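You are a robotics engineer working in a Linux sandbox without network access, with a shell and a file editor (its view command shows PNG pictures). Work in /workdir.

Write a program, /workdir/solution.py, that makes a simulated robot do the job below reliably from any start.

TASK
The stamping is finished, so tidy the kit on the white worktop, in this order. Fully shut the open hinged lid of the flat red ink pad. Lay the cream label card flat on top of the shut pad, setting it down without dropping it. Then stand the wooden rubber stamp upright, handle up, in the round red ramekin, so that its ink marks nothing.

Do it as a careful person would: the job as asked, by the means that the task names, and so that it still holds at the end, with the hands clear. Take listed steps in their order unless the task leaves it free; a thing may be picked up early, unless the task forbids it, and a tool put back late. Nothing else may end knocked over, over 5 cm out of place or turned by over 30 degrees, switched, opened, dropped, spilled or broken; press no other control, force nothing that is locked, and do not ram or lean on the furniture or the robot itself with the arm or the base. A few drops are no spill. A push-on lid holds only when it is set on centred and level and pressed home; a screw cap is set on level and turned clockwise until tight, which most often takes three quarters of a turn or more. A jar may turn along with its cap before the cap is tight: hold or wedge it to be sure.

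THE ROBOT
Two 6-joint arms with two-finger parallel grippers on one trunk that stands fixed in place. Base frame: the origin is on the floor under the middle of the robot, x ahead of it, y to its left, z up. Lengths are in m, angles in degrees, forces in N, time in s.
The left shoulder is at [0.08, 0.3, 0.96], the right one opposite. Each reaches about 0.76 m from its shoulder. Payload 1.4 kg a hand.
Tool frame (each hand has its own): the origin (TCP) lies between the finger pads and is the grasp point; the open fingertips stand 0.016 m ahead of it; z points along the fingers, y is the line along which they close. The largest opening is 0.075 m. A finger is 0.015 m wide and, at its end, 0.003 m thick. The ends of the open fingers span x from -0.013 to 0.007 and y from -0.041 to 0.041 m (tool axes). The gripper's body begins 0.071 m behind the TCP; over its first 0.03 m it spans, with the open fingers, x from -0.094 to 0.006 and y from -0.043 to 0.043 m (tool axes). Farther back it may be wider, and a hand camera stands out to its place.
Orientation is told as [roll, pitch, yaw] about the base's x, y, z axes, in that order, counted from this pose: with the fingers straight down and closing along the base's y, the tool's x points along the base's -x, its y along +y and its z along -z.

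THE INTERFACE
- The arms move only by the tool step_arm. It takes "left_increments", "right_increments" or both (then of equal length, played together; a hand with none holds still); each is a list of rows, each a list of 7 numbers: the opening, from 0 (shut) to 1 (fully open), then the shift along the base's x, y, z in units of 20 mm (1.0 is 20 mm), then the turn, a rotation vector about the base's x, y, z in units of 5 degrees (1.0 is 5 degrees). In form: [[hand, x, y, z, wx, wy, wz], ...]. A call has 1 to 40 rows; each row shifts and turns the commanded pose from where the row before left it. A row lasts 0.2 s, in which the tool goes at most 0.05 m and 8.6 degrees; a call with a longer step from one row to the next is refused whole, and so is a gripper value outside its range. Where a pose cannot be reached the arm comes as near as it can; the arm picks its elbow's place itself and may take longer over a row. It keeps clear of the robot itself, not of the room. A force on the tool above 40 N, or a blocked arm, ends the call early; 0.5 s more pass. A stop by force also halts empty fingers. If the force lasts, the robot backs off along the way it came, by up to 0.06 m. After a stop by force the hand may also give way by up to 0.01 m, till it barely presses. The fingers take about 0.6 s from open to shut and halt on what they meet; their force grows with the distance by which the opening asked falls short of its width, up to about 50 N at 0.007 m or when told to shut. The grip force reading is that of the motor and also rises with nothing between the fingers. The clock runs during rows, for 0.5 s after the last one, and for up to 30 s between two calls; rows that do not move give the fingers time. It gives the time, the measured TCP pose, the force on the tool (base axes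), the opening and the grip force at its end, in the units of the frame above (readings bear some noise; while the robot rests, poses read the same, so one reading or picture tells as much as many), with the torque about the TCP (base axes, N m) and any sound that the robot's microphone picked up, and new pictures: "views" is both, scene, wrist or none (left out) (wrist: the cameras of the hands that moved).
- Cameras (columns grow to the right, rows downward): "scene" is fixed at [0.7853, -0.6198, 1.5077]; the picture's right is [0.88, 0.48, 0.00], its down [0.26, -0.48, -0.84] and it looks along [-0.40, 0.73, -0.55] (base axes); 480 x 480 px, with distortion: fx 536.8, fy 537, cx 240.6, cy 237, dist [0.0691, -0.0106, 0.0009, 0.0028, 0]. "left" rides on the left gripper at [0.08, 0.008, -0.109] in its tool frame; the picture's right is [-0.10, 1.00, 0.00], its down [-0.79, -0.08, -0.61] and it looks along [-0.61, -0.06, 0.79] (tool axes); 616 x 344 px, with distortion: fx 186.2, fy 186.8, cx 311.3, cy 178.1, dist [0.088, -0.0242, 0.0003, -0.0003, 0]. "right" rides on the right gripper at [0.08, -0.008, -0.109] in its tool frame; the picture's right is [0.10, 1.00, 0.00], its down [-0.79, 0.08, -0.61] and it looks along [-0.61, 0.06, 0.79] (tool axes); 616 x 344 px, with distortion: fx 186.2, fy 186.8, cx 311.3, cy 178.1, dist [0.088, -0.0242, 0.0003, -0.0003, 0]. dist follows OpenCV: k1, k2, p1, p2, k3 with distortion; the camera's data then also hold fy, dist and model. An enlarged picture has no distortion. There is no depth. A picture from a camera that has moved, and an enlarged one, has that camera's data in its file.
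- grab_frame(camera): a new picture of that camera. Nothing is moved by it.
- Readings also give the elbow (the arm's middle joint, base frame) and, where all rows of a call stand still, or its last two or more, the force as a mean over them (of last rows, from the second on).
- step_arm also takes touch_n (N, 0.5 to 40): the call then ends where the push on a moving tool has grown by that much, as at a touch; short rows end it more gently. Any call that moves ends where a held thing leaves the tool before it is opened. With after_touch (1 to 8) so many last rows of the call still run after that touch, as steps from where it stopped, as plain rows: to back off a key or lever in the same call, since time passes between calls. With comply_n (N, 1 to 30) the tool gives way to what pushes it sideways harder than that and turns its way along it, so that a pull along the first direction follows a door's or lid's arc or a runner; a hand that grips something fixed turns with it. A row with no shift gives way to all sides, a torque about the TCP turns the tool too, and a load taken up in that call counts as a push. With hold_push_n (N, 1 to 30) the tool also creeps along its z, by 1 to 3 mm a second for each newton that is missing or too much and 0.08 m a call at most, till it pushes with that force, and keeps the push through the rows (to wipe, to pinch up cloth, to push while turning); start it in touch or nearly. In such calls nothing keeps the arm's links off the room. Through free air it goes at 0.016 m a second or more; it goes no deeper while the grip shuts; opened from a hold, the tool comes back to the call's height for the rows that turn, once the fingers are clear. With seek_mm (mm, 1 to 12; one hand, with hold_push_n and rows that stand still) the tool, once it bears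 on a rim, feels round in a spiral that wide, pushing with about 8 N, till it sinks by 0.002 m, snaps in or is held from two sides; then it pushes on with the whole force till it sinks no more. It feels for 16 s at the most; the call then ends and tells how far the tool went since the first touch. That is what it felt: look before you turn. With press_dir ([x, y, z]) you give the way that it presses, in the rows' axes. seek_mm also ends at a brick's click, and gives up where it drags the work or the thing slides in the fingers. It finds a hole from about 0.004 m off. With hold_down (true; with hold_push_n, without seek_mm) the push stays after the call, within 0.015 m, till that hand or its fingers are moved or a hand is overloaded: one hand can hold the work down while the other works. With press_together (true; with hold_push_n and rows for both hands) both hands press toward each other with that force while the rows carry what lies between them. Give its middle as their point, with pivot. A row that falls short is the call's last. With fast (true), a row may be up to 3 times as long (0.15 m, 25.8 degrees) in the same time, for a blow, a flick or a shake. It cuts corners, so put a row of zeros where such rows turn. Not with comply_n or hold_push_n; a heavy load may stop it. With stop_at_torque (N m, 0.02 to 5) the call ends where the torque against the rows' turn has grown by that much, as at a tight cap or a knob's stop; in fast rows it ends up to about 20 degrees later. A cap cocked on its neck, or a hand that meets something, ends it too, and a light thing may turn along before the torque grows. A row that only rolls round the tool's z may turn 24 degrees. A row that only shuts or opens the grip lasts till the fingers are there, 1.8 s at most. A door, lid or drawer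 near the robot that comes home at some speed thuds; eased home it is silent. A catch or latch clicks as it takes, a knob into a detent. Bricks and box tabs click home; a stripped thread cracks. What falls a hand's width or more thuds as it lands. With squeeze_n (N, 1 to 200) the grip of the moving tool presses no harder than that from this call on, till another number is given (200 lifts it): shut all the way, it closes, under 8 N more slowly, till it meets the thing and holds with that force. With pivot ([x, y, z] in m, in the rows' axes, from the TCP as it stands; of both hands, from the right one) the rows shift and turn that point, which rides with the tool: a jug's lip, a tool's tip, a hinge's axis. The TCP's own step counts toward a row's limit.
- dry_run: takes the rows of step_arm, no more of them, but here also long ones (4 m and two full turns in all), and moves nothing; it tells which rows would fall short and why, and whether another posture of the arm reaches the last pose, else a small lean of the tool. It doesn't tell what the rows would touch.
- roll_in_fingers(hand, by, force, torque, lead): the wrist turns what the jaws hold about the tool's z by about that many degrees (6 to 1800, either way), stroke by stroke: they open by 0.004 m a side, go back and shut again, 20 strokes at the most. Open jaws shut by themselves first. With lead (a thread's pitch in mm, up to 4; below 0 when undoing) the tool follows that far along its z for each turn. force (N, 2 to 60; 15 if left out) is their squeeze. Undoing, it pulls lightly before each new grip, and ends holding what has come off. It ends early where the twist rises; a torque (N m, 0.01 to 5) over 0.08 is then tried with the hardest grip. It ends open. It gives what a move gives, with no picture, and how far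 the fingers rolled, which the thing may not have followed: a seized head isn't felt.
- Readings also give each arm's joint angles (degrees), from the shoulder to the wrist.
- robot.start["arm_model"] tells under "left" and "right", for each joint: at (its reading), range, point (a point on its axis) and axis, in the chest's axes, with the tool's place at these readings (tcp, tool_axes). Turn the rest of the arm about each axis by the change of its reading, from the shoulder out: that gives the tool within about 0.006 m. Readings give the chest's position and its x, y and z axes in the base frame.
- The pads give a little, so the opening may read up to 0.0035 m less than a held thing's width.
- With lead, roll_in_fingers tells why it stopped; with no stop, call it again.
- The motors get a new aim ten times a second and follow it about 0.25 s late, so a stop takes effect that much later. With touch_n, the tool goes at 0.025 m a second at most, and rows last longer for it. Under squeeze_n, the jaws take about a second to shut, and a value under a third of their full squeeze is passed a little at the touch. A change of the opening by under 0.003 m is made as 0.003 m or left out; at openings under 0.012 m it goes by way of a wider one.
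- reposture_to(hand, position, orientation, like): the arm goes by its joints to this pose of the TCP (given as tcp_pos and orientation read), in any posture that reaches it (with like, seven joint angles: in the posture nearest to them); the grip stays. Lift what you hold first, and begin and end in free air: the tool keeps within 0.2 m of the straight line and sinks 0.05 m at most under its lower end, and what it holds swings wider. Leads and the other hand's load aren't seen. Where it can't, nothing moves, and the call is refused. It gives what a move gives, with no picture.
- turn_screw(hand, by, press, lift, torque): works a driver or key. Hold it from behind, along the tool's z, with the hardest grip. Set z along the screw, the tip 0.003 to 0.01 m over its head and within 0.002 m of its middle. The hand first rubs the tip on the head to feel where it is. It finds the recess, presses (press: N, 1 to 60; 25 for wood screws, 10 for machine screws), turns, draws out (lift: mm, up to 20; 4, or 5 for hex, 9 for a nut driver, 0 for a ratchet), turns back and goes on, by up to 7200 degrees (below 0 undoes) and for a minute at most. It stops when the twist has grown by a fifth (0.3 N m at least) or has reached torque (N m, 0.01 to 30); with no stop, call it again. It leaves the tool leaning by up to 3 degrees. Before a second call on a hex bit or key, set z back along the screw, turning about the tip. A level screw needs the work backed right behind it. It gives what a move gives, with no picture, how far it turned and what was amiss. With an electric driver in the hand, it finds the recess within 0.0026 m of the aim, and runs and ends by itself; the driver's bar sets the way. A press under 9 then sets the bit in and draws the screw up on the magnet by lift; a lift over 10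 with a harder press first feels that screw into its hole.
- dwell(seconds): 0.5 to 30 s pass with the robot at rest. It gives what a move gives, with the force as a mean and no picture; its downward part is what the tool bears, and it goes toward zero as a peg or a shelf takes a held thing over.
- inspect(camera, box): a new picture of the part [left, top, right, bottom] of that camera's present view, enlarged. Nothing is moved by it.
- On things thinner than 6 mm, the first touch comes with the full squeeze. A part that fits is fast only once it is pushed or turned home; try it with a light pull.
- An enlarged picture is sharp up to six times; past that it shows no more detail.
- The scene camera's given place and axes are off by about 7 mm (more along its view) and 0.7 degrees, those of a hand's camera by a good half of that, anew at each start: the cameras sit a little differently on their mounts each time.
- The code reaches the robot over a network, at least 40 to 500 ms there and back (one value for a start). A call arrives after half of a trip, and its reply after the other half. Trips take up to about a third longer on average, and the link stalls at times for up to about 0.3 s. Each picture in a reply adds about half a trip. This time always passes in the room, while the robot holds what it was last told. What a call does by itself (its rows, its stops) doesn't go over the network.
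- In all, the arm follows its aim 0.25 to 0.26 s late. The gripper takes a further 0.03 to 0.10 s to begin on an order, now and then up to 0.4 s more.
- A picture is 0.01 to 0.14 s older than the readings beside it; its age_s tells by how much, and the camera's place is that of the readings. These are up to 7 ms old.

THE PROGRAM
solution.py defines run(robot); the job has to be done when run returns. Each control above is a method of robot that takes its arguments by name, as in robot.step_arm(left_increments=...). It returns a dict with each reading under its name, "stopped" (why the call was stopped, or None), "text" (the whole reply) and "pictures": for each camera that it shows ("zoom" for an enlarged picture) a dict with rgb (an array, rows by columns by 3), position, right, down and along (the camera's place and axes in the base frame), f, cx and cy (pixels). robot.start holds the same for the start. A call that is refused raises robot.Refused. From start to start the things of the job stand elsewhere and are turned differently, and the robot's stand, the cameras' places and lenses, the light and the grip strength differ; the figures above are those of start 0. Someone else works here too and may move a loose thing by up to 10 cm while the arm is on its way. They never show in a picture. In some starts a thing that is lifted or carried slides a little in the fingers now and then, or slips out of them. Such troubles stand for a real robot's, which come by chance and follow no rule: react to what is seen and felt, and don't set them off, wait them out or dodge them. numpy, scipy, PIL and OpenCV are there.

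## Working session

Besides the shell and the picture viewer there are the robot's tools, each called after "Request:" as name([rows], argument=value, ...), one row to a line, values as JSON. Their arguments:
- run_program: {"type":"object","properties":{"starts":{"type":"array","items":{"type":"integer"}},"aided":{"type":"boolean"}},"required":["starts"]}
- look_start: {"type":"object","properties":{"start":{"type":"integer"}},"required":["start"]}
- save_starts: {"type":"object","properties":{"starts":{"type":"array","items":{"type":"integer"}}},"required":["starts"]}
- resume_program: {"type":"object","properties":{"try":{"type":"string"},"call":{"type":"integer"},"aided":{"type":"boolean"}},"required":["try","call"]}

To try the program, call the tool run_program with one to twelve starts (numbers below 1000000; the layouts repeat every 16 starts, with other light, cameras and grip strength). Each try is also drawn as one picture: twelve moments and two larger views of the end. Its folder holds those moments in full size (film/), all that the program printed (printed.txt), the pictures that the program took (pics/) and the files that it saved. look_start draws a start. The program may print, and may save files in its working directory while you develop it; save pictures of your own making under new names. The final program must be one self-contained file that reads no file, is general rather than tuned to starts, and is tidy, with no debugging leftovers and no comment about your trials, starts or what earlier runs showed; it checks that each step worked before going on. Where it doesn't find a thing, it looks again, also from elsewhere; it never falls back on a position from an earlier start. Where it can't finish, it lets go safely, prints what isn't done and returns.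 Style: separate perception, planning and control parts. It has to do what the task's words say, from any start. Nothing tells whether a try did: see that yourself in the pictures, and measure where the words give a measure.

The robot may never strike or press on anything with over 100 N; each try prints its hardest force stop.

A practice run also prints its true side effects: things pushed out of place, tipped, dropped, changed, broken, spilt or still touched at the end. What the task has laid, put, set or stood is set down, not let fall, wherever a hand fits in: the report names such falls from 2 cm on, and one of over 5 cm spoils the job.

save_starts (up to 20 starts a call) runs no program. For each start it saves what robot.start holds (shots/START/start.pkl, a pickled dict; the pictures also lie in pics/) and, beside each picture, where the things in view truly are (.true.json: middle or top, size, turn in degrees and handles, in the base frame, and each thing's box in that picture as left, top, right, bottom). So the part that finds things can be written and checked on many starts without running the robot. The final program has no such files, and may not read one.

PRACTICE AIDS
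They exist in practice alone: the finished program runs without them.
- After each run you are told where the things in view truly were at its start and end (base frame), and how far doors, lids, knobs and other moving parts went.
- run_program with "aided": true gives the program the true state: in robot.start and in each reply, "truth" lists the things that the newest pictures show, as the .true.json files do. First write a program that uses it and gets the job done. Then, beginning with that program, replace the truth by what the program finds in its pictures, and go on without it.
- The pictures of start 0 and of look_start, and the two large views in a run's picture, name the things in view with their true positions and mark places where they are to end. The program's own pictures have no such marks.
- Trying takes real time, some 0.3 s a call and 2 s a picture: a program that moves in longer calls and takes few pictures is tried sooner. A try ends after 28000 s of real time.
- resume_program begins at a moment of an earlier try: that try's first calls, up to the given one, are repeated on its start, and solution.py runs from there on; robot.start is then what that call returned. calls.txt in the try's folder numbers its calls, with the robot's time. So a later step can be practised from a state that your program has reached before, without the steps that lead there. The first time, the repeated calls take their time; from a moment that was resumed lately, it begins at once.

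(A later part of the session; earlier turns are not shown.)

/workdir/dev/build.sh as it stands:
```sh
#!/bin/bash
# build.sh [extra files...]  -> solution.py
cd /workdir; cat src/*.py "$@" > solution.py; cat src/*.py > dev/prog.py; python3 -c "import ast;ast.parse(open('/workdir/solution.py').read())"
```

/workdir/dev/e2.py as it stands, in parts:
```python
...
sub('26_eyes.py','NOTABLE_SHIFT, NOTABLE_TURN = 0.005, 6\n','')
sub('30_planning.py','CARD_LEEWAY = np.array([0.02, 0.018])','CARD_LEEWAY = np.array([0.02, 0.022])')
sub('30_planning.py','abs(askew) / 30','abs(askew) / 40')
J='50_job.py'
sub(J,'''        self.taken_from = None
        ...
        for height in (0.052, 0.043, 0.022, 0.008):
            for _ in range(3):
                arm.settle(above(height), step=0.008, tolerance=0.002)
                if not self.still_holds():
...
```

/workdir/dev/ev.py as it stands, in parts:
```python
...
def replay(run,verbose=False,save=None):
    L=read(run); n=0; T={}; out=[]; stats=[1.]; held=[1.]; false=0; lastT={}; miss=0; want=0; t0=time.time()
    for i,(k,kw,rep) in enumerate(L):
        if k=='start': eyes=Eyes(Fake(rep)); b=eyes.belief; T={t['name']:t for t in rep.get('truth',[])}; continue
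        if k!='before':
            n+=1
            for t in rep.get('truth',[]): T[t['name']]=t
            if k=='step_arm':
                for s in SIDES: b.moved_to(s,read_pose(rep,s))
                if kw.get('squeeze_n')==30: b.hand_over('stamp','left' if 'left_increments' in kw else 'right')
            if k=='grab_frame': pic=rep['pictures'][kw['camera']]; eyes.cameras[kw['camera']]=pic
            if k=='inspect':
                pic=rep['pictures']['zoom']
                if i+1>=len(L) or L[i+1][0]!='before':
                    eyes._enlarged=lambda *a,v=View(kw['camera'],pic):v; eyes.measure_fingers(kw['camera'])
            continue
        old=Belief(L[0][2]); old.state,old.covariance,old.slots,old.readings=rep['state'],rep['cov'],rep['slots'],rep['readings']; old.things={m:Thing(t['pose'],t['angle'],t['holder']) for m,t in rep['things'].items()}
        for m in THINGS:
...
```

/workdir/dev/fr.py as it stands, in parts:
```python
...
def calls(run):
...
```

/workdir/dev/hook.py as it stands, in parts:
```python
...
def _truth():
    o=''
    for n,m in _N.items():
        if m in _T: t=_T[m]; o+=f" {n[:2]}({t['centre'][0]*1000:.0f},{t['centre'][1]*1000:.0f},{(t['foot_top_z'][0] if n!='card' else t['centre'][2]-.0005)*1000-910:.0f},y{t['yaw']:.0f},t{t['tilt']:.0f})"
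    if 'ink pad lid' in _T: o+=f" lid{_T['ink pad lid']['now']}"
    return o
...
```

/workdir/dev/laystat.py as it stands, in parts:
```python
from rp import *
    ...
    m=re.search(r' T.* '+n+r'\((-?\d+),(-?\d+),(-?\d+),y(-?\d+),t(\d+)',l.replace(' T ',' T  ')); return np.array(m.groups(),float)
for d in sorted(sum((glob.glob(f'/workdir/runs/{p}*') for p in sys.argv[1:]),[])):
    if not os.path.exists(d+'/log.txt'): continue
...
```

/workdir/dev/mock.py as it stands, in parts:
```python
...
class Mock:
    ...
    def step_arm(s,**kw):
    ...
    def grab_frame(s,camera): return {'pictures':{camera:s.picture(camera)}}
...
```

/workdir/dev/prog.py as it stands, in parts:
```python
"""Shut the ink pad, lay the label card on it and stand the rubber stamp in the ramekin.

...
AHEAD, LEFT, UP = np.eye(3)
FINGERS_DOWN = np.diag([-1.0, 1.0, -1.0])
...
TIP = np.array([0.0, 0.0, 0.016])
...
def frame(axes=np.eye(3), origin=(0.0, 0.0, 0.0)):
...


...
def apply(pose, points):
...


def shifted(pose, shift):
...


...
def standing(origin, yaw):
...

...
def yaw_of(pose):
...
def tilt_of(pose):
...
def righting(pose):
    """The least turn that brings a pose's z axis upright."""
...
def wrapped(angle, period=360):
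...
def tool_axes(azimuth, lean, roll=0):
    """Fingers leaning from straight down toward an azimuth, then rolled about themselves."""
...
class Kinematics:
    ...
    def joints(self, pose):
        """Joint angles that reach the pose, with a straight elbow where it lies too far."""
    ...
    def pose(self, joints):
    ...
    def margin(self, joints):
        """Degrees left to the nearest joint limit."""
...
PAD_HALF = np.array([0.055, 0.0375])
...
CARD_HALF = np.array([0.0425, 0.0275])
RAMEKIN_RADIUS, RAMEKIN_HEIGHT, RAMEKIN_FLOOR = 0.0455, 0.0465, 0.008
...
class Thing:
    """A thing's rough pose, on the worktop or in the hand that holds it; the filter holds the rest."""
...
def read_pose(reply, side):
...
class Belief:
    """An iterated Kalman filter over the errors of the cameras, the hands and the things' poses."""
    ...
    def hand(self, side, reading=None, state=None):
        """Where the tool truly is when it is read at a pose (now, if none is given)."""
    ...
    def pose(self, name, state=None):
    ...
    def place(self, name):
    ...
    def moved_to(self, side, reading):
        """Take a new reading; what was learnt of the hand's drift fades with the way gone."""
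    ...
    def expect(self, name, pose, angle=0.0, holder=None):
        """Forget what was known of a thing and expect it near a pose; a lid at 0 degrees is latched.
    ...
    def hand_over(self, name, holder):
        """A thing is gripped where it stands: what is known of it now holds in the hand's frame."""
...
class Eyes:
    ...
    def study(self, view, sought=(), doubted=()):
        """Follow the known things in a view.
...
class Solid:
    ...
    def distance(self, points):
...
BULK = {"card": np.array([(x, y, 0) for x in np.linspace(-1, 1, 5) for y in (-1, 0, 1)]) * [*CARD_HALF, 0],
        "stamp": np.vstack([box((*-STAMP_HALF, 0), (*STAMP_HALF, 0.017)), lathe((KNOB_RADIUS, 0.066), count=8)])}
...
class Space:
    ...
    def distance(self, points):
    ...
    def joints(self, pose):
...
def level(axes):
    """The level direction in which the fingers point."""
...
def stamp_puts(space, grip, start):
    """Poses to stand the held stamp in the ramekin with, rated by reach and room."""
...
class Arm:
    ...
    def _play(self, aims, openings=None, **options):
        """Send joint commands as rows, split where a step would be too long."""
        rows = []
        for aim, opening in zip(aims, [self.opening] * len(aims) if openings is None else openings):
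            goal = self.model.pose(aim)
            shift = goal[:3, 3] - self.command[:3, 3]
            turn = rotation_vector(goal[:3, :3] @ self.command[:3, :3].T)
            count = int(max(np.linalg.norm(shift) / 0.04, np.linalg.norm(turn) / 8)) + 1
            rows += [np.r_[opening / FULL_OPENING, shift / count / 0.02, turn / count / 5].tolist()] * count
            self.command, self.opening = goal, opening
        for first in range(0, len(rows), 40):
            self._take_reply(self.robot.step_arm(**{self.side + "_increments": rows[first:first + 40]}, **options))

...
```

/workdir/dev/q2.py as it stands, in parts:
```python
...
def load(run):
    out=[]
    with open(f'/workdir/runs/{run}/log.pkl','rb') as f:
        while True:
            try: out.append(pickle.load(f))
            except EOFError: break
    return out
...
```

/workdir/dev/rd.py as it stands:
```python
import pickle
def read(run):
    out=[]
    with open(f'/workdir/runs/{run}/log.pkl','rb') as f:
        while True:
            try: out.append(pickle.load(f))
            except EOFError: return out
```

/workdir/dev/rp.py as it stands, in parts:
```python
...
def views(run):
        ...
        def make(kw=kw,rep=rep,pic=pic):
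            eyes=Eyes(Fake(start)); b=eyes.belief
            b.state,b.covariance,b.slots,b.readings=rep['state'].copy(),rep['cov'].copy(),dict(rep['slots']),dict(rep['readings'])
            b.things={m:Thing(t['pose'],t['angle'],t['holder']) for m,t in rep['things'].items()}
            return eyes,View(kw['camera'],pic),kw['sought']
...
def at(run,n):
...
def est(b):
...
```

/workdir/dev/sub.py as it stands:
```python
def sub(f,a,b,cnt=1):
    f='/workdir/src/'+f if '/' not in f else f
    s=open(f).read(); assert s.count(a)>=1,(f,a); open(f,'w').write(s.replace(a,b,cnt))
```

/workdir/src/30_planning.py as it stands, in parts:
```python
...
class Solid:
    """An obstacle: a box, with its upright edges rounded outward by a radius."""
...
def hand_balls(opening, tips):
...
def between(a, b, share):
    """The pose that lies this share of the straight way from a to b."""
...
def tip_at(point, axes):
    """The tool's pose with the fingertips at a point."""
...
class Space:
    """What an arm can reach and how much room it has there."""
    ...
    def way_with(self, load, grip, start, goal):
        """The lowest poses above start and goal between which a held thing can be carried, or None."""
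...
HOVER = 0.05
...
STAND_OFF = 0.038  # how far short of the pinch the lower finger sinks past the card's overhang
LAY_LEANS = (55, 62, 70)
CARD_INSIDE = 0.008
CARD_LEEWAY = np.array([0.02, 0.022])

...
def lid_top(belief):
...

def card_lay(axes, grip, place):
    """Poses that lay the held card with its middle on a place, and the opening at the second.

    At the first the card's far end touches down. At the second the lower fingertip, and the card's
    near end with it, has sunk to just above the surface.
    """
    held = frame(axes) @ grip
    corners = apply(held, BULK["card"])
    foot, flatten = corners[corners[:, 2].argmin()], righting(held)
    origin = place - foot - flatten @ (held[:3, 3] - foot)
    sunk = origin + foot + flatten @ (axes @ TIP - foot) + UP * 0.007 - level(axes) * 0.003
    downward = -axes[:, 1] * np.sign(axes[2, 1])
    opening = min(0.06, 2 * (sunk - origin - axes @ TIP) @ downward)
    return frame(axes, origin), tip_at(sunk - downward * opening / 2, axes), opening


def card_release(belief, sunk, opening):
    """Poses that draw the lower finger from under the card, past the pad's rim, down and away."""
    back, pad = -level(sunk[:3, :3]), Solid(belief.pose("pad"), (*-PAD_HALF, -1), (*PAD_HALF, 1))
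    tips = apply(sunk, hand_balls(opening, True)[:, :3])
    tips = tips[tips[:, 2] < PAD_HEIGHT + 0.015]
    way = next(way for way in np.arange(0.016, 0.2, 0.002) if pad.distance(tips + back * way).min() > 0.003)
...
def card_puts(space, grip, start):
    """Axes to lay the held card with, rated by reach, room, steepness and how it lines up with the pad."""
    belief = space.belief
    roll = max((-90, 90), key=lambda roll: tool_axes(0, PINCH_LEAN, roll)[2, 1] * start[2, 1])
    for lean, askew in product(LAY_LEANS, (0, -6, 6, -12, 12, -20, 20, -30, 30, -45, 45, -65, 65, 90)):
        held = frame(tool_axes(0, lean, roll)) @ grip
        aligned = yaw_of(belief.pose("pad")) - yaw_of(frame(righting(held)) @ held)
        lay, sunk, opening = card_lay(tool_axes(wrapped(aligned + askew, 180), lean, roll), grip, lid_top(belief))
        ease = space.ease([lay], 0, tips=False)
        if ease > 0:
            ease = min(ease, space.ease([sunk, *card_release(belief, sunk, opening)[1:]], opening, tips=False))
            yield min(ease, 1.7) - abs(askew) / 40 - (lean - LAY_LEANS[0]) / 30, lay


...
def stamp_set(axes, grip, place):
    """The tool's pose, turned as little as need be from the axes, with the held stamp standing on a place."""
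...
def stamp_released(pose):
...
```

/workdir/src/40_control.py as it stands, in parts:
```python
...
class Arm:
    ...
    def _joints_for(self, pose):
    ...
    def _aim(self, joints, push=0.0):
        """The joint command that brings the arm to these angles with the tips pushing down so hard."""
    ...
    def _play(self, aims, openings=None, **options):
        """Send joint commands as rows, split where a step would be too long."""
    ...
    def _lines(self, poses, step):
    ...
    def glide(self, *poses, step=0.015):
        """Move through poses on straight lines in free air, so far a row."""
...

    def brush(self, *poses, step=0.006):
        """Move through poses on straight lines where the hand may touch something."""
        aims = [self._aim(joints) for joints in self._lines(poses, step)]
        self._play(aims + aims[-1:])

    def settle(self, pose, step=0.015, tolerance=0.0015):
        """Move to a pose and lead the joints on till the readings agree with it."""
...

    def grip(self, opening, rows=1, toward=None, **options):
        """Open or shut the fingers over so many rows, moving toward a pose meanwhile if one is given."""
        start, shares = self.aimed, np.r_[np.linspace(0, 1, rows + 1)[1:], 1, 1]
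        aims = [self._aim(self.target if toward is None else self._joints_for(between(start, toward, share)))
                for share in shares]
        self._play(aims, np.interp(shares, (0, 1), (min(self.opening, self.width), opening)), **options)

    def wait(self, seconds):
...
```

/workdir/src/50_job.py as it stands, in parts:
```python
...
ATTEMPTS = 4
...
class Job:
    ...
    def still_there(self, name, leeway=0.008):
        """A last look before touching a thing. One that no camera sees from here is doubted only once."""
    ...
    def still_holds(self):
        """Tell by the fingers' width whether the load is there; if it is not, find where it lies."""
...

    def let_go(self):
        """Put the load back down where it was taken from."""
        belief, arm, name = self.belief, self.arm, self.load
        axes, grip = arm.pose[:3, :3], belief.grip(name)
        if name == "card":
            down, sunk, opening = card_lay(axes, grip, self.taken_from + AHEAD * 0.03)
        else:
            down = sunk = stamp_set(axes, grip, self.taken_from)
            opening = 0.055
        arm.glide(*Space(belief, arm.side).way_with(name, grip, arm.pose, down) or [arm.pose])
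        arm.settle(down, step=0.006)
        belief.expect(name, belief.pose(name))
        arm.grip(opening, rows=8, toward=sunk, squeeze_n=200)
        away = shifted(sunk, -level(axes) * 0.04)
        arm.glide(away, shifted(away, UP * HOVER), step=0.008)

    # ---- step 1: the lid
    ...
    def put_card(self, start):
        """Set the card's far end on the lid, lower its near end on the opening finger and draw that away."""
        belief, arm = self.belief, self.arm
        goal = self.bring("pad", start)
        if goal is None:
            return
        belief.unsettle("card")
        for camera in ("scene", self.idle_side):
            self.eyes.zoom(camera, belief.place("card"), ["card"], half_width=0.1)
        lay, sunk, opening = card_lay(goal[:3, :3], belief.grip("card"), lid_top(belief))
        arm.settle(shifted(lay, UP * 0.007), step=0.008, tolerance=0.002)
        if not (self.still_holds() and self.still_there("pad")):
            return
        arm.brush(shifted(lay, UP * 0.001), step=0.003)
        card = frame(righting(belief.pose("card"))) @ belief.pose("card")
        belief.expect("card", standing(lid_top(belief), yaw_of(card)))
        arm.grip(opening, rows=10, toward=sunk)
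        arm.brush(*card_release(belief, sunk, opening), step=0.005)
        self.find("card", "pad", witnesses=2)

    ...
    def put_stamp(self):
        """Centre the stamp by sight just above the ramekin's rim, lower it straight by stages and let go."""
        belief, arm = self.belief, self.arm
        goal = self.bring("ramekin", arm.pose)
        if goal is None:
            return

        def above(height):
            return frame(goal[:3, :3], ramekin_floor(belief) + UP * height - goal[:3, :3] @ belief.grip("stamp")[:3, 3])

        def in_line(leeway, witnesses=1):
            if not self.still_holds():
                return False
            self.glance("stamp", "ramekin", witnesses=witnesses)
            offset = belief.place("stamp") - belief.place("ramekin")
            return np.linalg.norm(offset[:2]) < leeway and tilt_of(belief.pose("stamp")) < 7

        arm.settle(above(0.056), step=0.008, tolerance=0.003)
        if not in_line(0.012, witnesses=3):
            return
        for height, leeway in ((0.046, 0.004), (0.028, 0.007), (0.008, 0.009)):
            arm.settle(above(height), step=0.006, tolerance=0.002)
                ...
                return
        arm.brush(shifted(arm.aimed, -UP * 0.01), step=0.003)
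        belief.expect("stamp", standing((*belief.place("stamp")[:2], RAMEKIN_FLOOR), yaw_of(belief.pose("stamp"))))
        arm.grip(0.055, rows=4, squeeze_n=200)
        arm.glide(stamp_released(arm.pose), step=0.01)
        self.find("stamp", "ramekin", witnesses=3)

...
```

```bash
cd /workdir/dev; cat > laygap.py <<'E'
from rp import *
import glob,os
for d in sorted(sum((glob.glob(f'/workdir/runs/{p}*') for p in sys.argv[1:]),[])):
    run=os.path.basename(d)
    if not os.path.exists(d+'/log.pkl'): continue
    L=[x for x in read(run)]; calls=[(i,x) for i,x in enumerate(L) if x[0]=='step_arm']
    for j,(i,(k,kw,rep)) in enumerate(calls):
        side='left' if 'left_increments' in kw else 'right'; rows=np.array(kw[side+'_increments'])
        if len(rows)>=12 and rows[0,0]<.15 and rows[-1,0]>.2 and len(set(rows[:,0]))>8:
            o=[]
            for jj in (j-2,j-1,j):
                t=next((t for t in calls[jj][1][2].get('truth',[]) if t['name']=='label card'),None)
                o.append('%3.0f..%3.0f'%tuple(np.array(t['foot_top_z'])*1000-928) if t else '   ?    ')
            st=[x for x in L[:i] if x[0]=='before'][-1][2]; b=Belief(L[0][2]); b.state,b.covariance,b.slots,b.readings=st['state'],st['cov'],st['slots'],dict(st['readings']); b.things={m:Thing(t['pose'],t['angle'],t['holder']) for m,t in st['things'].items()}
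            b.readings[side]=read_pose(calls[j-1][1][2],side)
            print(run[1:].replace('start',''),side[0],*o,'believed foot %.0f'%(apply(b.pose('card'),BULK['card'])[:,2].min()*1000-18),'open %.0f'%(rows[-1,0]*75))
E
python3 laygap.py 022 024 026
```

```text
22_2 l  10.. 43   5.. 38   0..  1 believed foot 1 open 46
22_220 r   6.. 60   0.. 54   0..  1 believed foot -1 open 60
22_223 l   7.. 44   4.. 41   0..  1 believed foot 4 open 48
22_224 r  12.. 57  10.. 55   0..  1 believed foot 2 open 55
22_225 l   9.. 64   6.. 61   0..  1 believed foot 6 open 60
22_9 l  11.. 69   9.. 66   0.. 10 believed foot 7 open 60
24_226 l   6.. 40   0.. 34   0..  1 believed foot 0 open 45
24_228 r  10.. 64  -1.. 54  -4.. 13 believed foot -2 open 60
24_232 l   6.. 52   0.. 43   0..  1 believed foot -2 open 60
24_233 l   6.. 64   0.. 58   0.. 13 believed foot -1 open 60
24_234 l   8.. 64   3.. 59   0..  1 believed foot 2 open 60
24_235 r   8.. 63   0.. 56   0.. 12 believed foot -1 open 60
24_236 r   7.. 62   2.. 56   0..  1 believed foot 2 open 60
24_237 r   5.. 58   2.. 54   0.. 23 believed foot 2 open 59
24_238 l   4.. 63   1.. 60   0.. 21 believed foot 1 open 60
26_239 l   7.. 45   0.. 38   0..  8 believed foot -0 open 47
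26_240 l   7.. 65   5.. 62   0..  1 believed foot 5 open 60
26_241 l   4.. 60   0.. 55   0..  9 believed foot 2 open 60
26_242 l  11.. 46   0.. 36   0..  9 believed foot -3 open 43
26_243 l   4.. 44   0.. 39   0..  1 believed foot 1 open 52
26_244 r   6.. 61   6.. 59  -1.. 13 believed foot 7 open 60
26_245 r   8.. 65   6.. 63   0..  9 believed foot 6 open 60
26_246 l   3.. 37   2.. 35   0.. 10 believed foot 1 open 44
26_247 l   6.. 66  -1.. 58   0..  1 believed foot -1 open 60
26_248 l   7.. 51   0.. 44   0.. 11 believed foot 1 open 55
26_249 l   8.. 65   1.. 58   0.. 14 believed foot -0 open 60
26_250 l   5.. 62   0.. 56   0..  1 believed foot 1 open 60
```

```bash
cd /workdir/dev; python3 - <<'E'
from rp import *
R={}
for run in ('026_start247','026_start250','026_start243','026_start240'):
    L=[x for x in read(run) if x[0] not in('before','start')]
    for n,(k,kw,rep) in enumerate(L,1):
        if k!='step_arm': continue
        key=next(k for k in kw if 'increments' in k); rows=np.array(kw[key])
        if len(rows)>=12 and rows[0,0]<.15 and rows[-1,0]>.2 and len(set(rows[:,0]))>8:
            print(run,n-1,L[n-2][2]['time_s']); R[round(L[n-2][2]['time_s'])]=(key,rows.round(4).tolist())
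open('/workdir/solution.py','w').write(f'''R={R!r}
def run(robot):
    key,rows=R[min(R,key=lambda t:abs(t-robot.start['time_s']))]
    robot.grab_frame(camera=key.split('_')[0]); o=[]
    for i in range(0,len(rows)-2):
        r=robot.step_arm(**{{key:rows[i:i+1]}})
        t=next(t for t in r['truth'] if t['name']=='label card')
        o.append('%.0f:%.0f..%.0f'%(r[key.split('_')[0]+'_grip_width']*1000,t['foot_top_z'][0]*1000-928,t['foot_top_z'][1]*1000-928))
    print(' '.join(o))
''')
E
sed -n '72,75p' /workdir/runs/026_start247/calls.txt | cut -c1-150
```

```text
026_start247 73 107.2
026_start250 81 111.2
026_start243 109 149.0
026_start240 91 134.0
72 105.3 s inspect
73 107.2 s step_arm
74 110.2 s step_arm
75 116.0 s step_arm
```

Request:
resume_program(try="026_start247", call=73, aided=true)

```text
start 247: the program ran to its end; ended at 119 s after 11 calls; force stops 0; side effects: none; picture: runs/027_start247/film.png
truly, at the start (base frame, m): ink pad lid middle [0.587, 0.028, 0.955], turned to 92.2 degrees (shut 0.0, open 180.0); label card middle [0.43, 0.076, 0.911], turned -2.0 degrees; ink pad middle [0.544, 0.027, 0.917], turned -88.0 degrees; rubber stamp middle [0.476, 0.328, 0.949], turned 157.0 degrees; ramekin middle [0.614, 0.323, 0.933], turned 31.0 degrees; dish cloth middle [0.536, -0.231, 0.911], its own corners [[0.381, -0.072, 0.911], [0.378, -0.375, 0.911], [0.682, -0.383, 0.911], [0.684, -0.081, 0.911]], 100% lying open; sponge middle [0.54, -0.445, 0.926]; top drawer middle [0.624, 0.067, 0.786], slid to 0.0 (shut 0.0, open 0.475)
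truly, at the end (base frame, m): ink pad lid middle [0.543, 0.026, 0.925], turned to 0.0 degrees (shut 0.0, open 180.0); label card middle [0.575, 0.02, 0.928], turned -67.0 degrees; ink pad middle [0.544, 0.026, 0.917], turned -89.0 degrees; rubber stamp middle [0.476, 0.328, 0.949], turned 157.0 degrees; ramekin middle [0.614, 0.323, 0.933], turned 31.0 degrees; top drawer middle [0.624, 0.067, 0.786], slid to 0.0 (shut 0.0, open 0.475); kraft soap box middle [0.76, 0.18, 0.926], turned -90.0 degrees; dish cloth middle [0.536, -0.231, 0.911], its own corners [[0.381, -0.072, 0.911], [0.378, -0.375, 0.911], [0.682, -0.383, 0.911], [0.684, -0.081, 0.911]], 100% lying open; second drawer middle [0.624, 0.067, 0.641], slid to 0.0 (shut 0.0, open 0.475); kettle switch middle [0.773, -0.193, 0.948], turned to 0.0 degrees (shut 0.0, open 14.0); kraft soap box middle [0.76, 0.33, 0.926], turned -90.0 degrees; soap box lid middle [0.89, 0.18, 0.918], turned -90.0 degrees; sponge middle [0.54, -0.445, 0.926]; kettle middle [0.797, -0.29, 1.024], turned -180.0 degrees
truly, parts that move: ink pad lid turns from 0 (shut) to 180 (open) degrees: 92.2 at the start, -0 to 92.2 on the way, 0 at the end; top drawer slides from 0 (shut) to 475 (open) mm: 0 at the start, 0 to 0 on the way, 0 at the end; second drawer slides from 0 (shut) to 475 (open) mm: 0 at the start, 0 to 0 on the way, 0 at the end; kettle switch turns from 0 (shut) to 14 (open) degrees: 0 at the start, 0 to 0 on the way, 0 at the end
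7:-2..51 12:-2..48 18:0..1 24:0..1 30:0..1 36:0..1 42:0..1 48:0..1 54:0..1 60:0..1
```

Request:
resume_program(try="026_start243", call=109, aided=true)

```text
start 243: the program ran to its end; ended at 159 s after 11 calls; force stops 0; side effects: label card is still touched; picture: runs/028_start243/film.png
truly, at the start (base frame, m): ink pad lid middle [0.45, 0.102, 0.955], turned to 92.2 degrees (shut 0.0, open 180.0); label card middle [0.541, -0.043, 0.911], turned 98.0 degrees; ink pad middle [0.49, 0.116, 0.917], turned 108.0 degrees; rubber stamp middle [0.47, 0.358, 0.949], turned 34.0 degrees; ramekin middle [0.621, 0.325, 0.933], turned 153.0 degrees; dish cloth middle [0.536, -0.281, 0.911], its own corners [[0.381, -0.122, 0.911], [0.378, -0.425, 0.911], [0.682, -0.433, 0.911], [0.684, -0.131, 0.911]], 100% lying open; sponge middle [0.54, -0.495, 0.926]; top drawer middle [0.624, 0.017, 0.786], slid to 0.0 (shut 0.0, open 0.475)
truly, at the end (base frame, m): ink pad lid middle [0.492, 0.114, 0.925], turned to 0.0 degrees (shut 0.0, open 180.0); label card middle [0.486, 0.112, 0.933], turned 99.0 degrees; ink pad middle [0.491, 0.114, 0.917], turned 108.0 degrees; rubber stamp middle [0.47, 0.358, 0.949], turned 34.0 degrees; ramekin middle [0.621, 0.325, 0.933], turned 153.0 degrees; top drawer middle [0.624, 0.017, 0.786], slid to 0.0 (shut 0.0, open 0.475); kraft soap box middle [0.76, 0.13, 0.926], turned -90.0 degrees; kraft soap box middle [0.76, 0.28, 0.926], turned -90.0 degrees; second drawer middle [0.624, 0.017, 0.641], slid to 0.0 (shut 0.0, open 0.475); dish cloth middle [0.536, -0.281, 0.911], its own corners [[0.381, -0.122, 0.911], [0.378, -0.425, 0.911], [0.682, -0.433, 0.911], [0.684, -0.131, 0.911]], 100% lying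 open; soap box lid middle [0.89, 0.13, 0.918], turned -90.0 degrees
truly, parts that move: ink pad lid turns from 0 (shut) to 180 (open) degrees: 92.2 at the start, 0 to 92.2 on the way, 0 at the end; top drawer slides from 0 (shut) to 475 (open) mm: 0 at the start, 0 to 0 on the way, 0 at the end; second drawer slides from 0 (shut) to 475 (open) mm: 0 at the start, 0 to 0 on the way, 0 at the end; kettle switch turns from 0 (shut) to 14 (open) degrees: 0 at the start, 0 to 0 on the way, 0 at the end; kettle lid turns from 0 (shut) to 82 (open) degrees: -0 at the start, -0 to -0 on the way, -0 at the end; third drawer slides from 0 (shut) to 475 (open) mm: 0 at the start, 0 to 0 on the way, 0 at the end
5:0..33 11:0..31 16:0..30 21:0..30 26:0..28 31:0..27 37:0..24 42:0..19 47:0..15 52:0..11
```

Request:
resume_program(try="026_start250", call=81, aided=true)

```text
start 250: the program ran to its end; ended at 124 s after 11 calls; force stops 0; side effects: none; picture: runs/029_start250/film.png
truly, at the start (base frame, m): ink pad lid middle [0.615, 0.185, 0.955], turned to 92.2 degrees (shut 0.0, open 180.0); label card middle [0.437, 0.064, 0.911], turned -145.0 degrees; ink pad middle [0.609, 0.143, 0.917], turned -8.0 degrees; rubber stamp middle [0.423, 0.186, 0.949], turned 69.0 degrees; ramekin middle [0.474, 0.387, 0.933], turned 100.0 degrees; dish cloth middle [0.536, -0.231, 0.911], its own corners [[0.381, -0.072, 0.911], [0.378, -0.375, 0.911], [0.682, -0.383, 0.911], [0.684, -0.081, 0.911]], 100% lying open; sponge middle [0.54, -0.445, 0.926]; top drawer middle [0.624, 0.067, 0.786], slid to 0.0 (shut 0.0, open 0.475)
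truly, at the end (base frame, m): ink pad lid middle [0.609, 0.148, 0.925], turned to 0.0 degrees (shut 0.0, open 180.0); label card middle [0.608, 0.15, 0.928], turned -167.0 degrees; ink pad middle [0.609, 0.149, 0.917], turned -8.0 degrees; rubber stamp middle [0.423, 0.186, 0.949], turned 69.0 degrees; ramekin middle [0.474, 0.387, 0.933], turned 100.0 degrees; kraft soap box middle [0.76, 0.18, 0.926], turned -90.0 degrees; top drawer middle [0.624, 0.067, 0.786], slid to 0.0 (shut 0.0, open 0.475); kraft soap box middle [0.76, 0.33, 0.926], turned -90.0 degrees; soap box lid middle [0.89, 0.18, 0.918], turned -90.0 degrees; soap box lid middle [0.89, 0.33, 0.918], turned -90.0 degrees; second drawer middle [0.624, 0.067, 0.641], slid to 0.0 (shut 0.0, open 0.475); dish cloth middle [0.536, -0.231, 0.911], its own corners [[0.381, -0.072, 0.911], [0.378, -0.375, 0.911], [0.682, -0.383, 0.911], [0.684, -0.081, 0.911]], 100% lying open; kettle switch middle [0.773, -0.193, 0.948], turned to 0.0 degrees (shut 0.0, open 14.0); goat milk soap bar middle [0.711, 0.565, 0.929], turned -87.0 degrees; sponge middle [0.54, -0.445, 0.926]; kettle base cord middle [0.945, -0.11, 0.955]
truly, parts that move: ink pad lid turns from 0 (shut) to 180 (open) degrees: 92.2 at the start, -0 to 92.2 on the way, 0 at the end; top drawer slides from 0 (shut) to 475 (open) mm: 0 at the start, 0 to 0 on the way, 0 at the end; second drawer slides from 0 (shut) to 475 (open) mm: 0 at the start, 0 to 0 on the way, 0 at the end; kettle switch turns from 0 (shut) to 14 (open) degrees: 0 at the start, 0 to 0 on the way, 0 at the end
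7:0..1 12:0..1 18:0..1 24:0..1 30:0..1 36:0..1 42:0..1 48:0..1 54:0..1 60:0..1
```

```bash
cd /workdir/dev; cat > laygeo.py <<'E'
from rp import *
import glob,os
ims=[]
for d in sorted(sum((glob.glob(f'/workdir/runs/{p}*') for p in sys.argv[1:]),[])):
    run=os.path.basename(d)
    if not os.path.exists(d+'/log.pkl'): continue
    L=[x for x in read(run)]; calls=[(i,x) for i,x in enumerate(L) if x[0]=='step_arm']
    for j,(i,(k,kw,rep)) in enumerate(calls):
        side='left' if 'left_increments' in kw else 'right'; rows=np.array(kw[side+'_increments'])
        if len(rows)>=12 and rows[0,0]<.15 and rows[-1,0]>.2 and len(set(rows[:,0]))>8:
            t=next((t for t in rep.get('truth',[]) if t['name']=='label card'),None)
            st=[x for x in L[:i] if x[0]=='before'][-1][2]; b=Belief(L[0][2]); b.state,b.covariance,b.slots,b.readings=st['state'],st['cov'],st['slots'],dict(st['readings']); b.things={m:Thing(t['pose'],t['angle'],t['holder']) for m,t in st['things'].items()}
            b.readings[side]=read_pose(calls[j-1][1][2],side); H=b.hand(side)
            im=np.full((230,200,3),255,np.uint8); f=level(H[:3,:3]); s=np.cross(UP,f); o=apply(H,TIP)
            def px(p): p=np.atleast_2d(p)-o; return np.c_[100-p@s*1600,170-p@f*1600].astype(np.int32)
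            sq=np.array([[-1,-1,0],[1,-1,0],[1,1,0],[-1,1,0]])
            cv2.polylines(im,[px(apply(b.pose('pad'),sq*[*PAD_HALF,0]))],True,(0,0,220),1,cv2.LINE_AA)
            cv2.fillPoly(im,[px(apply(H,[(-0.0058,0,0.0169),(-0.0179,0,0.0036),(-0.0281,0,-0.012),(0.006,0,-0.012),(0.0055,0,0.0169)]))],(150,150,150))
            C=apply(b.pose('card'),sq*[*CARD_HALF,0]); cv2.polylines(im,[px(C)],True,(0,130,0),1,cv2.LINE_AA)
            cv2.circle(im,tuple(px(b.place('card'))[0].tolist()),3,(0,130,0),-1); cv2.circle(im,tuple(px(C[C[:,2].argmin()])[0].tolist()),4,(200,0,0),-1)
            cv2.putText(im,f"{run[-3:]} {'OFF' if t['tilt']<2 else 'ok'}",(3,14),0,.5,(0,0,0),1,cv2.LINE_AA); ims.append((t['tilt']<2,im))
ims=[im for _,im in sorted(ims,key=lambda x:x[0])]
while len(ims)%7: ims.append(ims[0]*0)
cv2.imwrite('/workdir/pics/laygeo.png',np.vstack([np.hstack(ims[i:i+7]) for i in range(0,len(ims),7)]))
E
python3 laygeo.py 022 024 026
```

```text
(no output)
```

View /workdir/pics/laygeo.png

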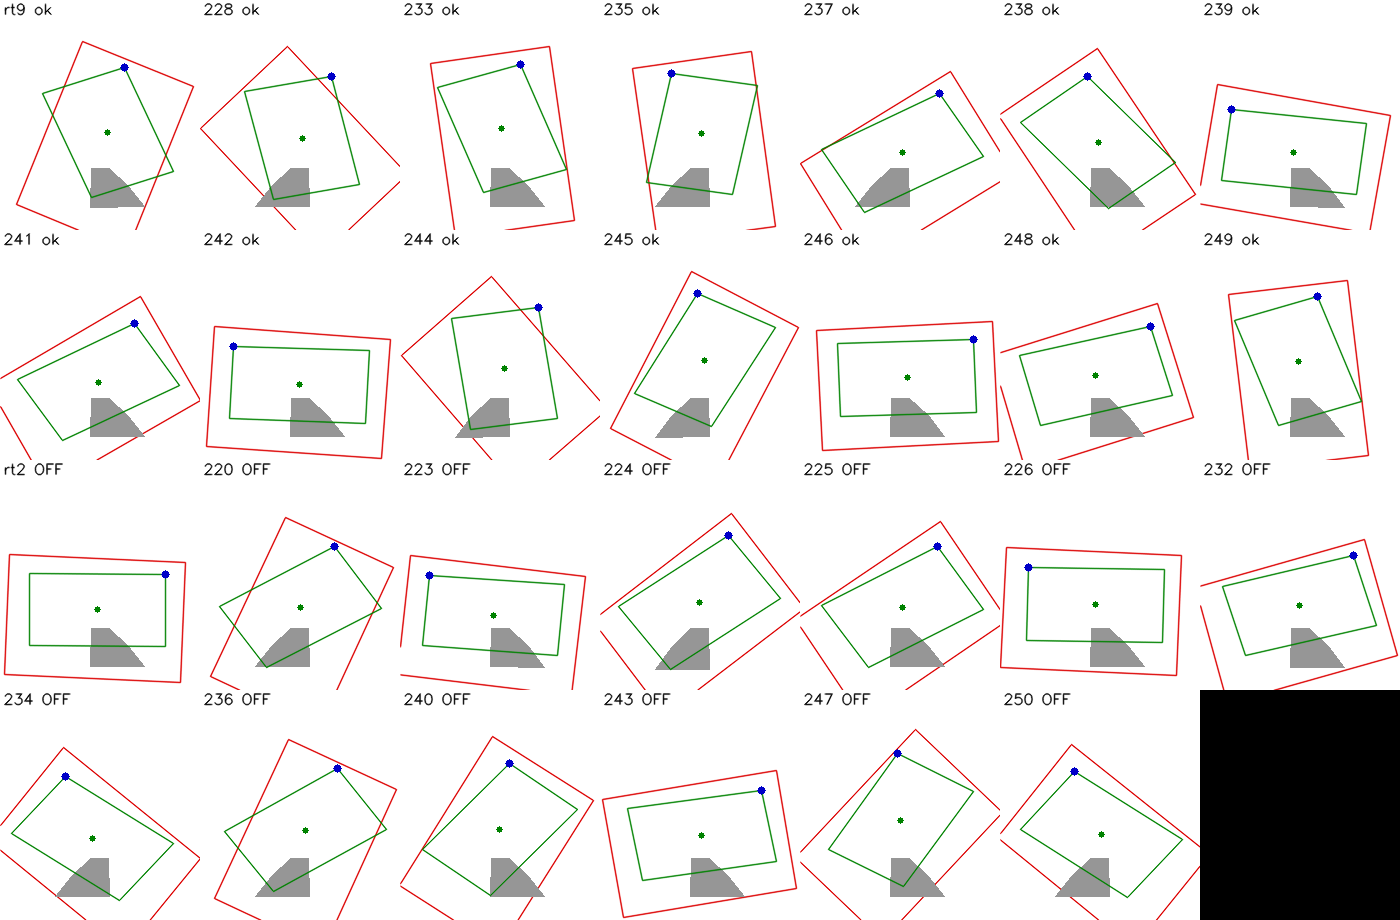

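```bash
cd /workdir/dev
python3 - <<'E'
from sub import sub
sub('30_planning.py', '''def card_lay(axes, grip, place):
    """Poses that lay the held card with its middle on a place, and the opening at the second.

    At the first the card's far end touches down. At the second the lower fingertip, and the card's
    near end with it, has sunk to just above the surface.
    """
    held = frame(axes) @ grip
    corners = apply(held, BULK["card"])
    foot, flatten = corners[corners[:, 2].argmin()], righting(held)
    origin = place - foot - flatten @ (held[:3, 3] - foot)
    sunk = origin + foot + flatten @ (axes @ TIP - foot) + UP * 0.007 - level(axes) * 0.003
    downward = -axes[:, 1] * np.sign(axes[2, 1])
    opening = min(0.06, 2 * (sunk - origin - axes @ TIP) @ downward)
    return frame(axes, origin), tip_at(sunk - downward * opening / 2, axes), opening


def card_release(belief, sunk, opening):
    """Poses that draw the lower finger from under the card, past the pad's rim, down and away."""
    back, pad = -level(sunk[:3, :3]), Solid(belief.pose("pad"), (*-PAD_HALF, -1), (*PAD_HALF, 1))
    tips = apply(sunk, hand_balls(opening, True)[:, :3])
''', '''def card_lay(axes, grip, place):
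    """Poses that lay the held card with its middle on a place, one for each of LAY_OPENINGS.

    At the first the card's far end touches down. At the last the lower fingertip, and the card's
    near end with it, has sunk to just above the surface.
    """
    held = frame(axes) @ grip
    corners = apply(held, BULK["card"])
    foot, flatten = corners[corners[:, 2].argmin()], righting(held)
    ground = place - flatten @ (held[:3, 3] - foot)
    tip = axes @ TIP - foot
    tips = ground + np.linspace(tip, flatten @ tip + UP * 0.007 - level(axes) * 0.003, len(LAY_OPENINGS))
    upward = axes[:, 1] * np.sign(axes[2, 1])
    return [tip_at(tip + upward * opening / 2, axes) for tip, opening in zip(tips, LAY_OPENINGS)]


def card_release(belief, sunk):
    """Poses that draw the lower finger from under the card, past the pad's rim, down and away."""
    back, pad = -level(sunk[:3, :3]), Solid(belief.pose("pad"), (*-PAD_HALF, -1), (*PAD_HALF, 1))
    tips = apply(sunk, hand_balls(LAY_OPENINGS[-1], True)[:, :3])
''')
sub('30_planning.py', '''        lay, sunk, opening = card_lay(tool_axes(wrapped(aligned + askew, 180), lean, roll), grip, lid_top(belief))
        ease = space.ease([lay], 0, tips=False)
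        if ease > 0:
            ease = min(ease, space.ease([sunk, *card_release(belief, sunk, opening)[1:]], opening, tips=False))
''', '''        lay, *_, sunk = card_lay(tool_axes(wrapped(aligned + askew, 180), lean, roll), grip, lid_top(belief))
        ease = space.ease([lay], 0, tips=False)
        if ease > 0:
            ease = min(ease, space.ease([sunk, *card_release(belief, sunk)[1:]], LAY_OPENINGS[-1], tips=False))
''')
sub('30_planning.py', '''LAY_LEANS = (55, 62, 70)
''', '''LAY_LEANS = (55, 62, 70)
LAY_OPENINGS = (0, 0.004, 0.0075, 0.011, 0.028)  # narrow till the card is low, so that it cannot roll off the finger
''')
sub('40_control.py', '''    def brush(self, *poses, step=0.006):
        """Move through poses on straight lines where the hand may touch something."""
        aims = [self._aim(joints) for joints in self._lines(poses, step)]
        self._play(aims + aims[-1:])
''', '''    def brush(self, *poses, step=0.006, opening=None):
        """Move through poses on straight lines where the hand may touch something."""
        self.opening = self.opening if opening is None else opening
        aims = [self._aim(joints) for joints in self._lines(poses, step)]
        self._play(aims + aims[-1:])
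''')
sub('40_control.py', '''    def grip(self, opening, rows=1, toward=None, **options):
        """Open or shut the fingers over so many rows, moving toward a pose meanwhile if one is given."""
        start, shares = self.aimed, np.r_[np.linspace(0, 1, rows + 1)[1:], 1, 1]
        aims = [self._aim(self.target if toward is None else self._joints_for(between(start, toward, share)))
                for share in shares]
        self._play(aims, np.interp(shares, (0, 1), (min(self.opening, self.width), opening)), **options)
''', '''    def grip(self, opening, rows=1, **options):
        """Open or shut the fingers over so many rows."""
        openings = [*np.linspace(min(self.opening, self.width), opening, rows + 1)[1:], opening, opening]
        self._play([self._aim(self.target)] * len(openings), openings, **options)
''')
sub('50_job.py', '''    def let_go(self):
        """Put the load back down where it was taken from."""
        belief, arm, name = self.belief, self.arm, self.load
        axes, grip = arm.pose[:3, :3], belief.grip(name)
        if name == "card":
            down, sunk, opening = card_lay(axes, grip, self.taken_from + AHEAD * 0.03)
        else:
            down = sunk = stamp_set(axes, grip, self.taken_from)
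            opening = 0.055
        arm.glide(*Space(belief, arm.side).way_with(name, grip, arm.pose, down) or [arm.pose])
        arm.settle(down, step=0.006)
        belief.expect(name, belief.pose(name))
        arm.grip(opening, rows=8, toward=sunk, squeeze_n=200)
        away = shifted(sunk, -level(axes) * 0.04)
        arm.glide(away, shifted(away, UP * HOVER), step=0.008)
''', '''    def touch_down(self, height):
        """Lower the load till its lowest point has come down to a height."""
        for _ in range(ATTEMPTS):
            gap = apply(self.belief.pose(self.load), BULK[self.load])[:, 2].min() - height
            if gap < 0.0005:
                return
            self.arm.brush(shifted(self.arm.aimed, -UP * (gap + 0.0015)), step=0.003)

    def set_card_down(self, stages, place):
        """Touch the card's far end down and lower its near end between the parting fingers."""
        arm, card = self.arm, self.belief.pose("card")
        self.touch_down(place[2])
        self.belief.expect("card", standing(place, yaw_of(frame(righting(card)) @ card)))
        lag = np.clip((arm.pose - arm.aimed)[2, 3], 0, 0.005)
        for pose, opening in zip(stages[1:], LAY_OPENINGS[1:]):
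            arm.brush(shifted(pose, -UP * lag), step=0.004, opening=opening)

    def set_stamp_down(self, height):
        """Touch the stamp down, open the fingers and draw them back."""
        self.touch_down(height)
        stamp = self.belief.pose("stamp")
        self.belief.expect("stamp", standing((*stamp[:2, 3], height), yaw_of(stamp)))
        self.arm.grip(0.055, rows=4, squeeze_n=200)
        self.arm.glide(stamp_released(self.arm.pose), step=0.01)

    def let_go(self):
        """Put the load back down where it was taken from."""
        belief, arm, name = self.belief, self.arm, self.load
        axes, grip, place = arm.pose[:3, :3], belief.grip(name), self.taken_from + AHEAD * 0.03 * (name == "card")
        stages = card_lay(axes, grip, place) if name == "card" else [stamp_set(axes, grip, place)]
        arm.glide(*Space(belief, arm.side).way_with(name, grip, arm.pose, stages[0]) or [arm.pose])
        arm.settle(shifted(stages[0], UP * 0.007), step=0.006)
        if name == "stamp":
            return self.set_stamp_down(0)
        self.set_card_down(stages, place)
        away = shifted(stages[-1], -level(axes) * 0.04)
        arm.glide(away, shifted(away, UP * HOVER), step=0.008)
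''')
sub('50_job.py', '''        """Set the card's far end on the lid, lower its near end on the opening finger and draw that away."""''', '''        """Carry the card to the lid, set it down there and draw the lower finger from under it."""''')
sub('50_job.py', '''        lay, sunk, opening = card_lay(goal[:3, :3], belief.grip("card"), lid_top(belief))
        arm.settle(shifted(lay, UP * 0.007), step=0.008, tolerance=0.002)
        if not (self.still_holds() and self.still_there("pad")):
            return
        arm.brush(shifted(lay, UP * 0.001), step=0.003)
        card = frame(righting(belief.pose("card"))) @ belief.pose("card")
        belief.expect("card", standing(lid_top(belief), yaw_of(card)))
        arm.grip(opening, rows=10, toward=sunk)
        arm.brush(*card_release(belief, sunk, opening), step=0.005)
''', '''        stages = card_lay(goal[:3, :3], belief.grip("card"), lid_top(belief))
        arm.settle(shifted(stages[0], UP * 0.007), step=0.008, tolerance=0.002)
        if not (self.still_holds() and self.still_there("pad")):
            return
        self.set_card_down(stages, lid_top(belief))
        arm.brush(*card_release(belief, stages[-1]), step=0.005)
''')
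sub('50_job.py', '''        arm.brush(shifted(arm.aimed, -UP * 0.01), step=0.003)
        belief.expect("stamp", standing((*belief.place("stamp")[:2], RAMEKIN_FLOOR), yaw_of(belief.pose("stamp"))))
        arm.grip(0.055, rows=4, squeeze_n=200)
        arm.glide(stamp_released(arm.pose), step=0.01)
''', '''        self.set_stamp_down(RAMEKIN_FLOOR - 0.001)
''')
E
cat mc.py | head -50; python3 - <<'E'
from rp import *
import glob,os
o=[]
for d in sorted(glob.glob('/workdir/runs/02[46]*')):
    L=[x for x in read(os.path.basename(d)) if x[0]=='step_arm']
    for a,b in zip(L,L[1:]):
        if b[1].get('squeeze_n')==200:
            t=next((t for t in a[2].get('truth',[]) if t['name']=='rubber stamp'),None)
            if t: o.append((round(t['foot_top_z'][0]*1000-918),round(t['tilt'])))
print(o)
E
```

```text
# planner Monte Carlo: mc.py step count spread(mm) [seed]
import sys
from p1 import *
def sample_belief(s,rng,spread):
    b=truth_belief(s)
    for side in SIDES:
        for k in ('joints','tool'):
            sl=b.slots[side+' '+k]; b.state[sl]=rng.normal(size=len(sl))*np.sqrt(np.diag(b.covariance)[sl])*.8
    e=b.place('edge')[0]+rng.normal()*.003; b.expect('edge',standing((e,0,0),0))
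    R={'pad':.066,'card':.05,'stamp':.035,'ramekin':.046}
    for n in THINGS:
        p0=b.pose(n); big=spread and n in('pad','card') and rng.random()<.6
        for _ in range(100):
            d=heading(rng.uniform(0,360))*rng.uniform(.05,.1) if big else np.r_[rng.normal(size=2)*.003,0]
            p=standing(p0[:3,3]+d,yaw_of(p0)+rng.normal()*1.5)
            if not big or (e+.06<p[0,3]<min(e+.28,.665) and p[1,3]>-.05 and all(np.linalg.norm(p[:3,3]-b.place(m))>R[n]+R[m] for m in THINGS if m!=n)): break
        else: p=p0
        b.expect(n,p,92.2 if n=='pad' else 0)
    return b
def stage(b,what):
    if what=='lid':
        p=plan_lid_sweep(b); ps=lid_sweep(b,p.axes); t=apply(inverse(b.pose('pad')@lid_frame(b.angle('pad'))),apply(ps[2],TIP))
        return f"{desc(p.side,p.axes)} along{t[0]*1000:.0f} gap{(t[2]-LID_THICKNESS)*1000:.0f} ease{Space(b,p.side).ease(ps[:3],0):.1f}"
    b.expect('pad',b.pose('pad'),0)
    if what=='press': p=plan_lid_press(b); return desc(p.side,p.axes)
    if what=='card':
        o=''
        for k in range(8):
            if card_can_be_pinched(b): break
            p=plan_card_drag(b); b.expect('card',shifted(b.pose('card'),card_drag(b)[-1])); o+=p.side[0]
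        p=plan_card_pinch(b); return o+' '+desc(p.side,p.axes)
    if what=='stamp': p=plan_stamp_grasp(b); return desc(p.side,p.axes)
if __name__=='__main__':
    what,count,spread=sys.argv[1],int(sys.argv[2]),int(sys.argv[3]); rng=np.random.default_rng(int(sys.argv[4]) if len(sys.argv)>4 and sys.argv[4].isdigit() else 0); bad=0; t0=time.time()
    for i in range(count):
        b=sample_belief(i%48,rng,spread); d=est_=' '.join(f"{n[:2]}({b.place(n)[0]*1000:.0f},{b.place(n)[1]*1000:.0f},y{yaw_of(b.pose(n)):.0f})" for n in THINGS)+f" e{b.place('edge')[0]*1000:.0f}"
        try:
            r=stage(b,what)
            if '-v' in sys.argv: print(i,i%16,d.split()[0],r)
        except Failed as e: bad+=1; print(i,i%16,d,'FAIL',str(e)[-22:])
    print(what,'failed',bad,'of',count,f'{(time.time()-t0)/count:.1f}s each')
[(0, 0), (0, 0), (0, 1), (0, 0), (0, 0), (4, 1), (0, 1), (0, 0), (1, 0), (0, 0), (0, 0), (0, 0), (0, 0), (0, 0), (0, 0), (0, 1), (-8, 0), (0, 1), (0, 0), (0, 0), (0, 1), (0, 0)]
```

```bash
cd /workdir/dev; python3 - <<'E'
from sub import sub
sub('50_job.py','self.set_stamp_down(RAMEKIN_FLOOR - 0.001)','self.set_stamp_down(RAMEKIN_FLOOR)')
sub('50_job.py','''        for _ in range(ATTEMPTS):
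            gap = apply''','''        for _ in range(3):
            gap = apply''')
E
./build.sh dev/hook.py; export OMP_NUM_THREADS=1 OPENBLAS_NUM_THREADS=1; python3 - <<'E'
from rp import *
eyes,view,s=at('026_start246',137); eyes.study(view,s); b=eyes.belief
L=[x for x in read('026_start246') if x[0] not in('before','start')]
for n in (138,139,140): b.moved_to('left',read_pose(L[n-1][2],'left'))
b.hand_over('stamp','left'); sp=Space(b,'left'); start=b.hand('left'); grip=b.grip('stamp')
print(est(b), 'lean',tilt_of(start@frame(FINGERS_DOWN)))
for r,g in stamp_puts(sp,grip,start):
    print('put',round(r,2),[round(sp.arm.margin(sp.joints(p)),1) for p in (g,stamp_released(g))])
    if r>-9:
        bulk=apply(grip,BULK['stamp'])
        for h in np.arange(0.031,0.125,0.0125):
            ends=[shifted(p,UP*(h-apply(p,bulk)[:,2].min())) for p in (start,g)]; way=[between(*ends,s) for s in np.linspace(0,1,11)]
            print('   ',round(h,3),round(sp.distance(np.vstack([apply(p,bulk) for p in way])).min(),3),round(sp.ease(way,.03),2),round(min(sp.arm.margin(sp.joints(p)) for p in way),1))
E
```

```text
 pa(630,99,-1,y-110,t0) ra(639,276,0,y-12,t0) st(502,279,-0,y70,t0) ca(637,98,17,y68,t0) lid0.0 e383 lean 44.799243050478566
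put 2.0 [np.float64(29.1), np.float64(33.1)]
    0.031 -0.016 1.94 21.7
    0.044 -0.003 1.68 16.6
    0.056 0.009 1.36 10.2
    0.068 0.022 -inf 0.4
    0.081 0.034 -inf -12.0
    0.093 0.047 -inf -12.0
    0.106 0.059 -inf -12.0
    0.118 0.072 -inf -12.0
put 1.75 [np.float64(21.4), np.float64(22.6)]
    0.031 -0.016 1.45 12.0
    0.044 -0.003 1.06 4.2
    0.056 0.009 -inf -12.0
    0.068 0.022 -inf -12.0
    0.081 0.034 -inf -12.0
    0.093 0.047 -inf -12.0
    0.106 0.059 -inf -12.0
    0.118 0.072 -inf -12.0
put 1.68 [np.float64(20.0), np.float64(21.3)]
    0.031 -0.016 1.36 10.1
    0.044 -0.003 -inf 1.3
    0.056 0.009 -inf -12.0
    0.068 0.022 -inf -12.0
    0.081 0.034 -inf -12.0
    0.093 0.047 -inf -12.0
    0.106 0.059 -inf -12.0
    0.118 0.072 -inf -12.0
put -inf [np.float64(-12.0), np.float64(-12.0)]
put -inf [np.float64(-12.0), np.float64(-12.0)]
```

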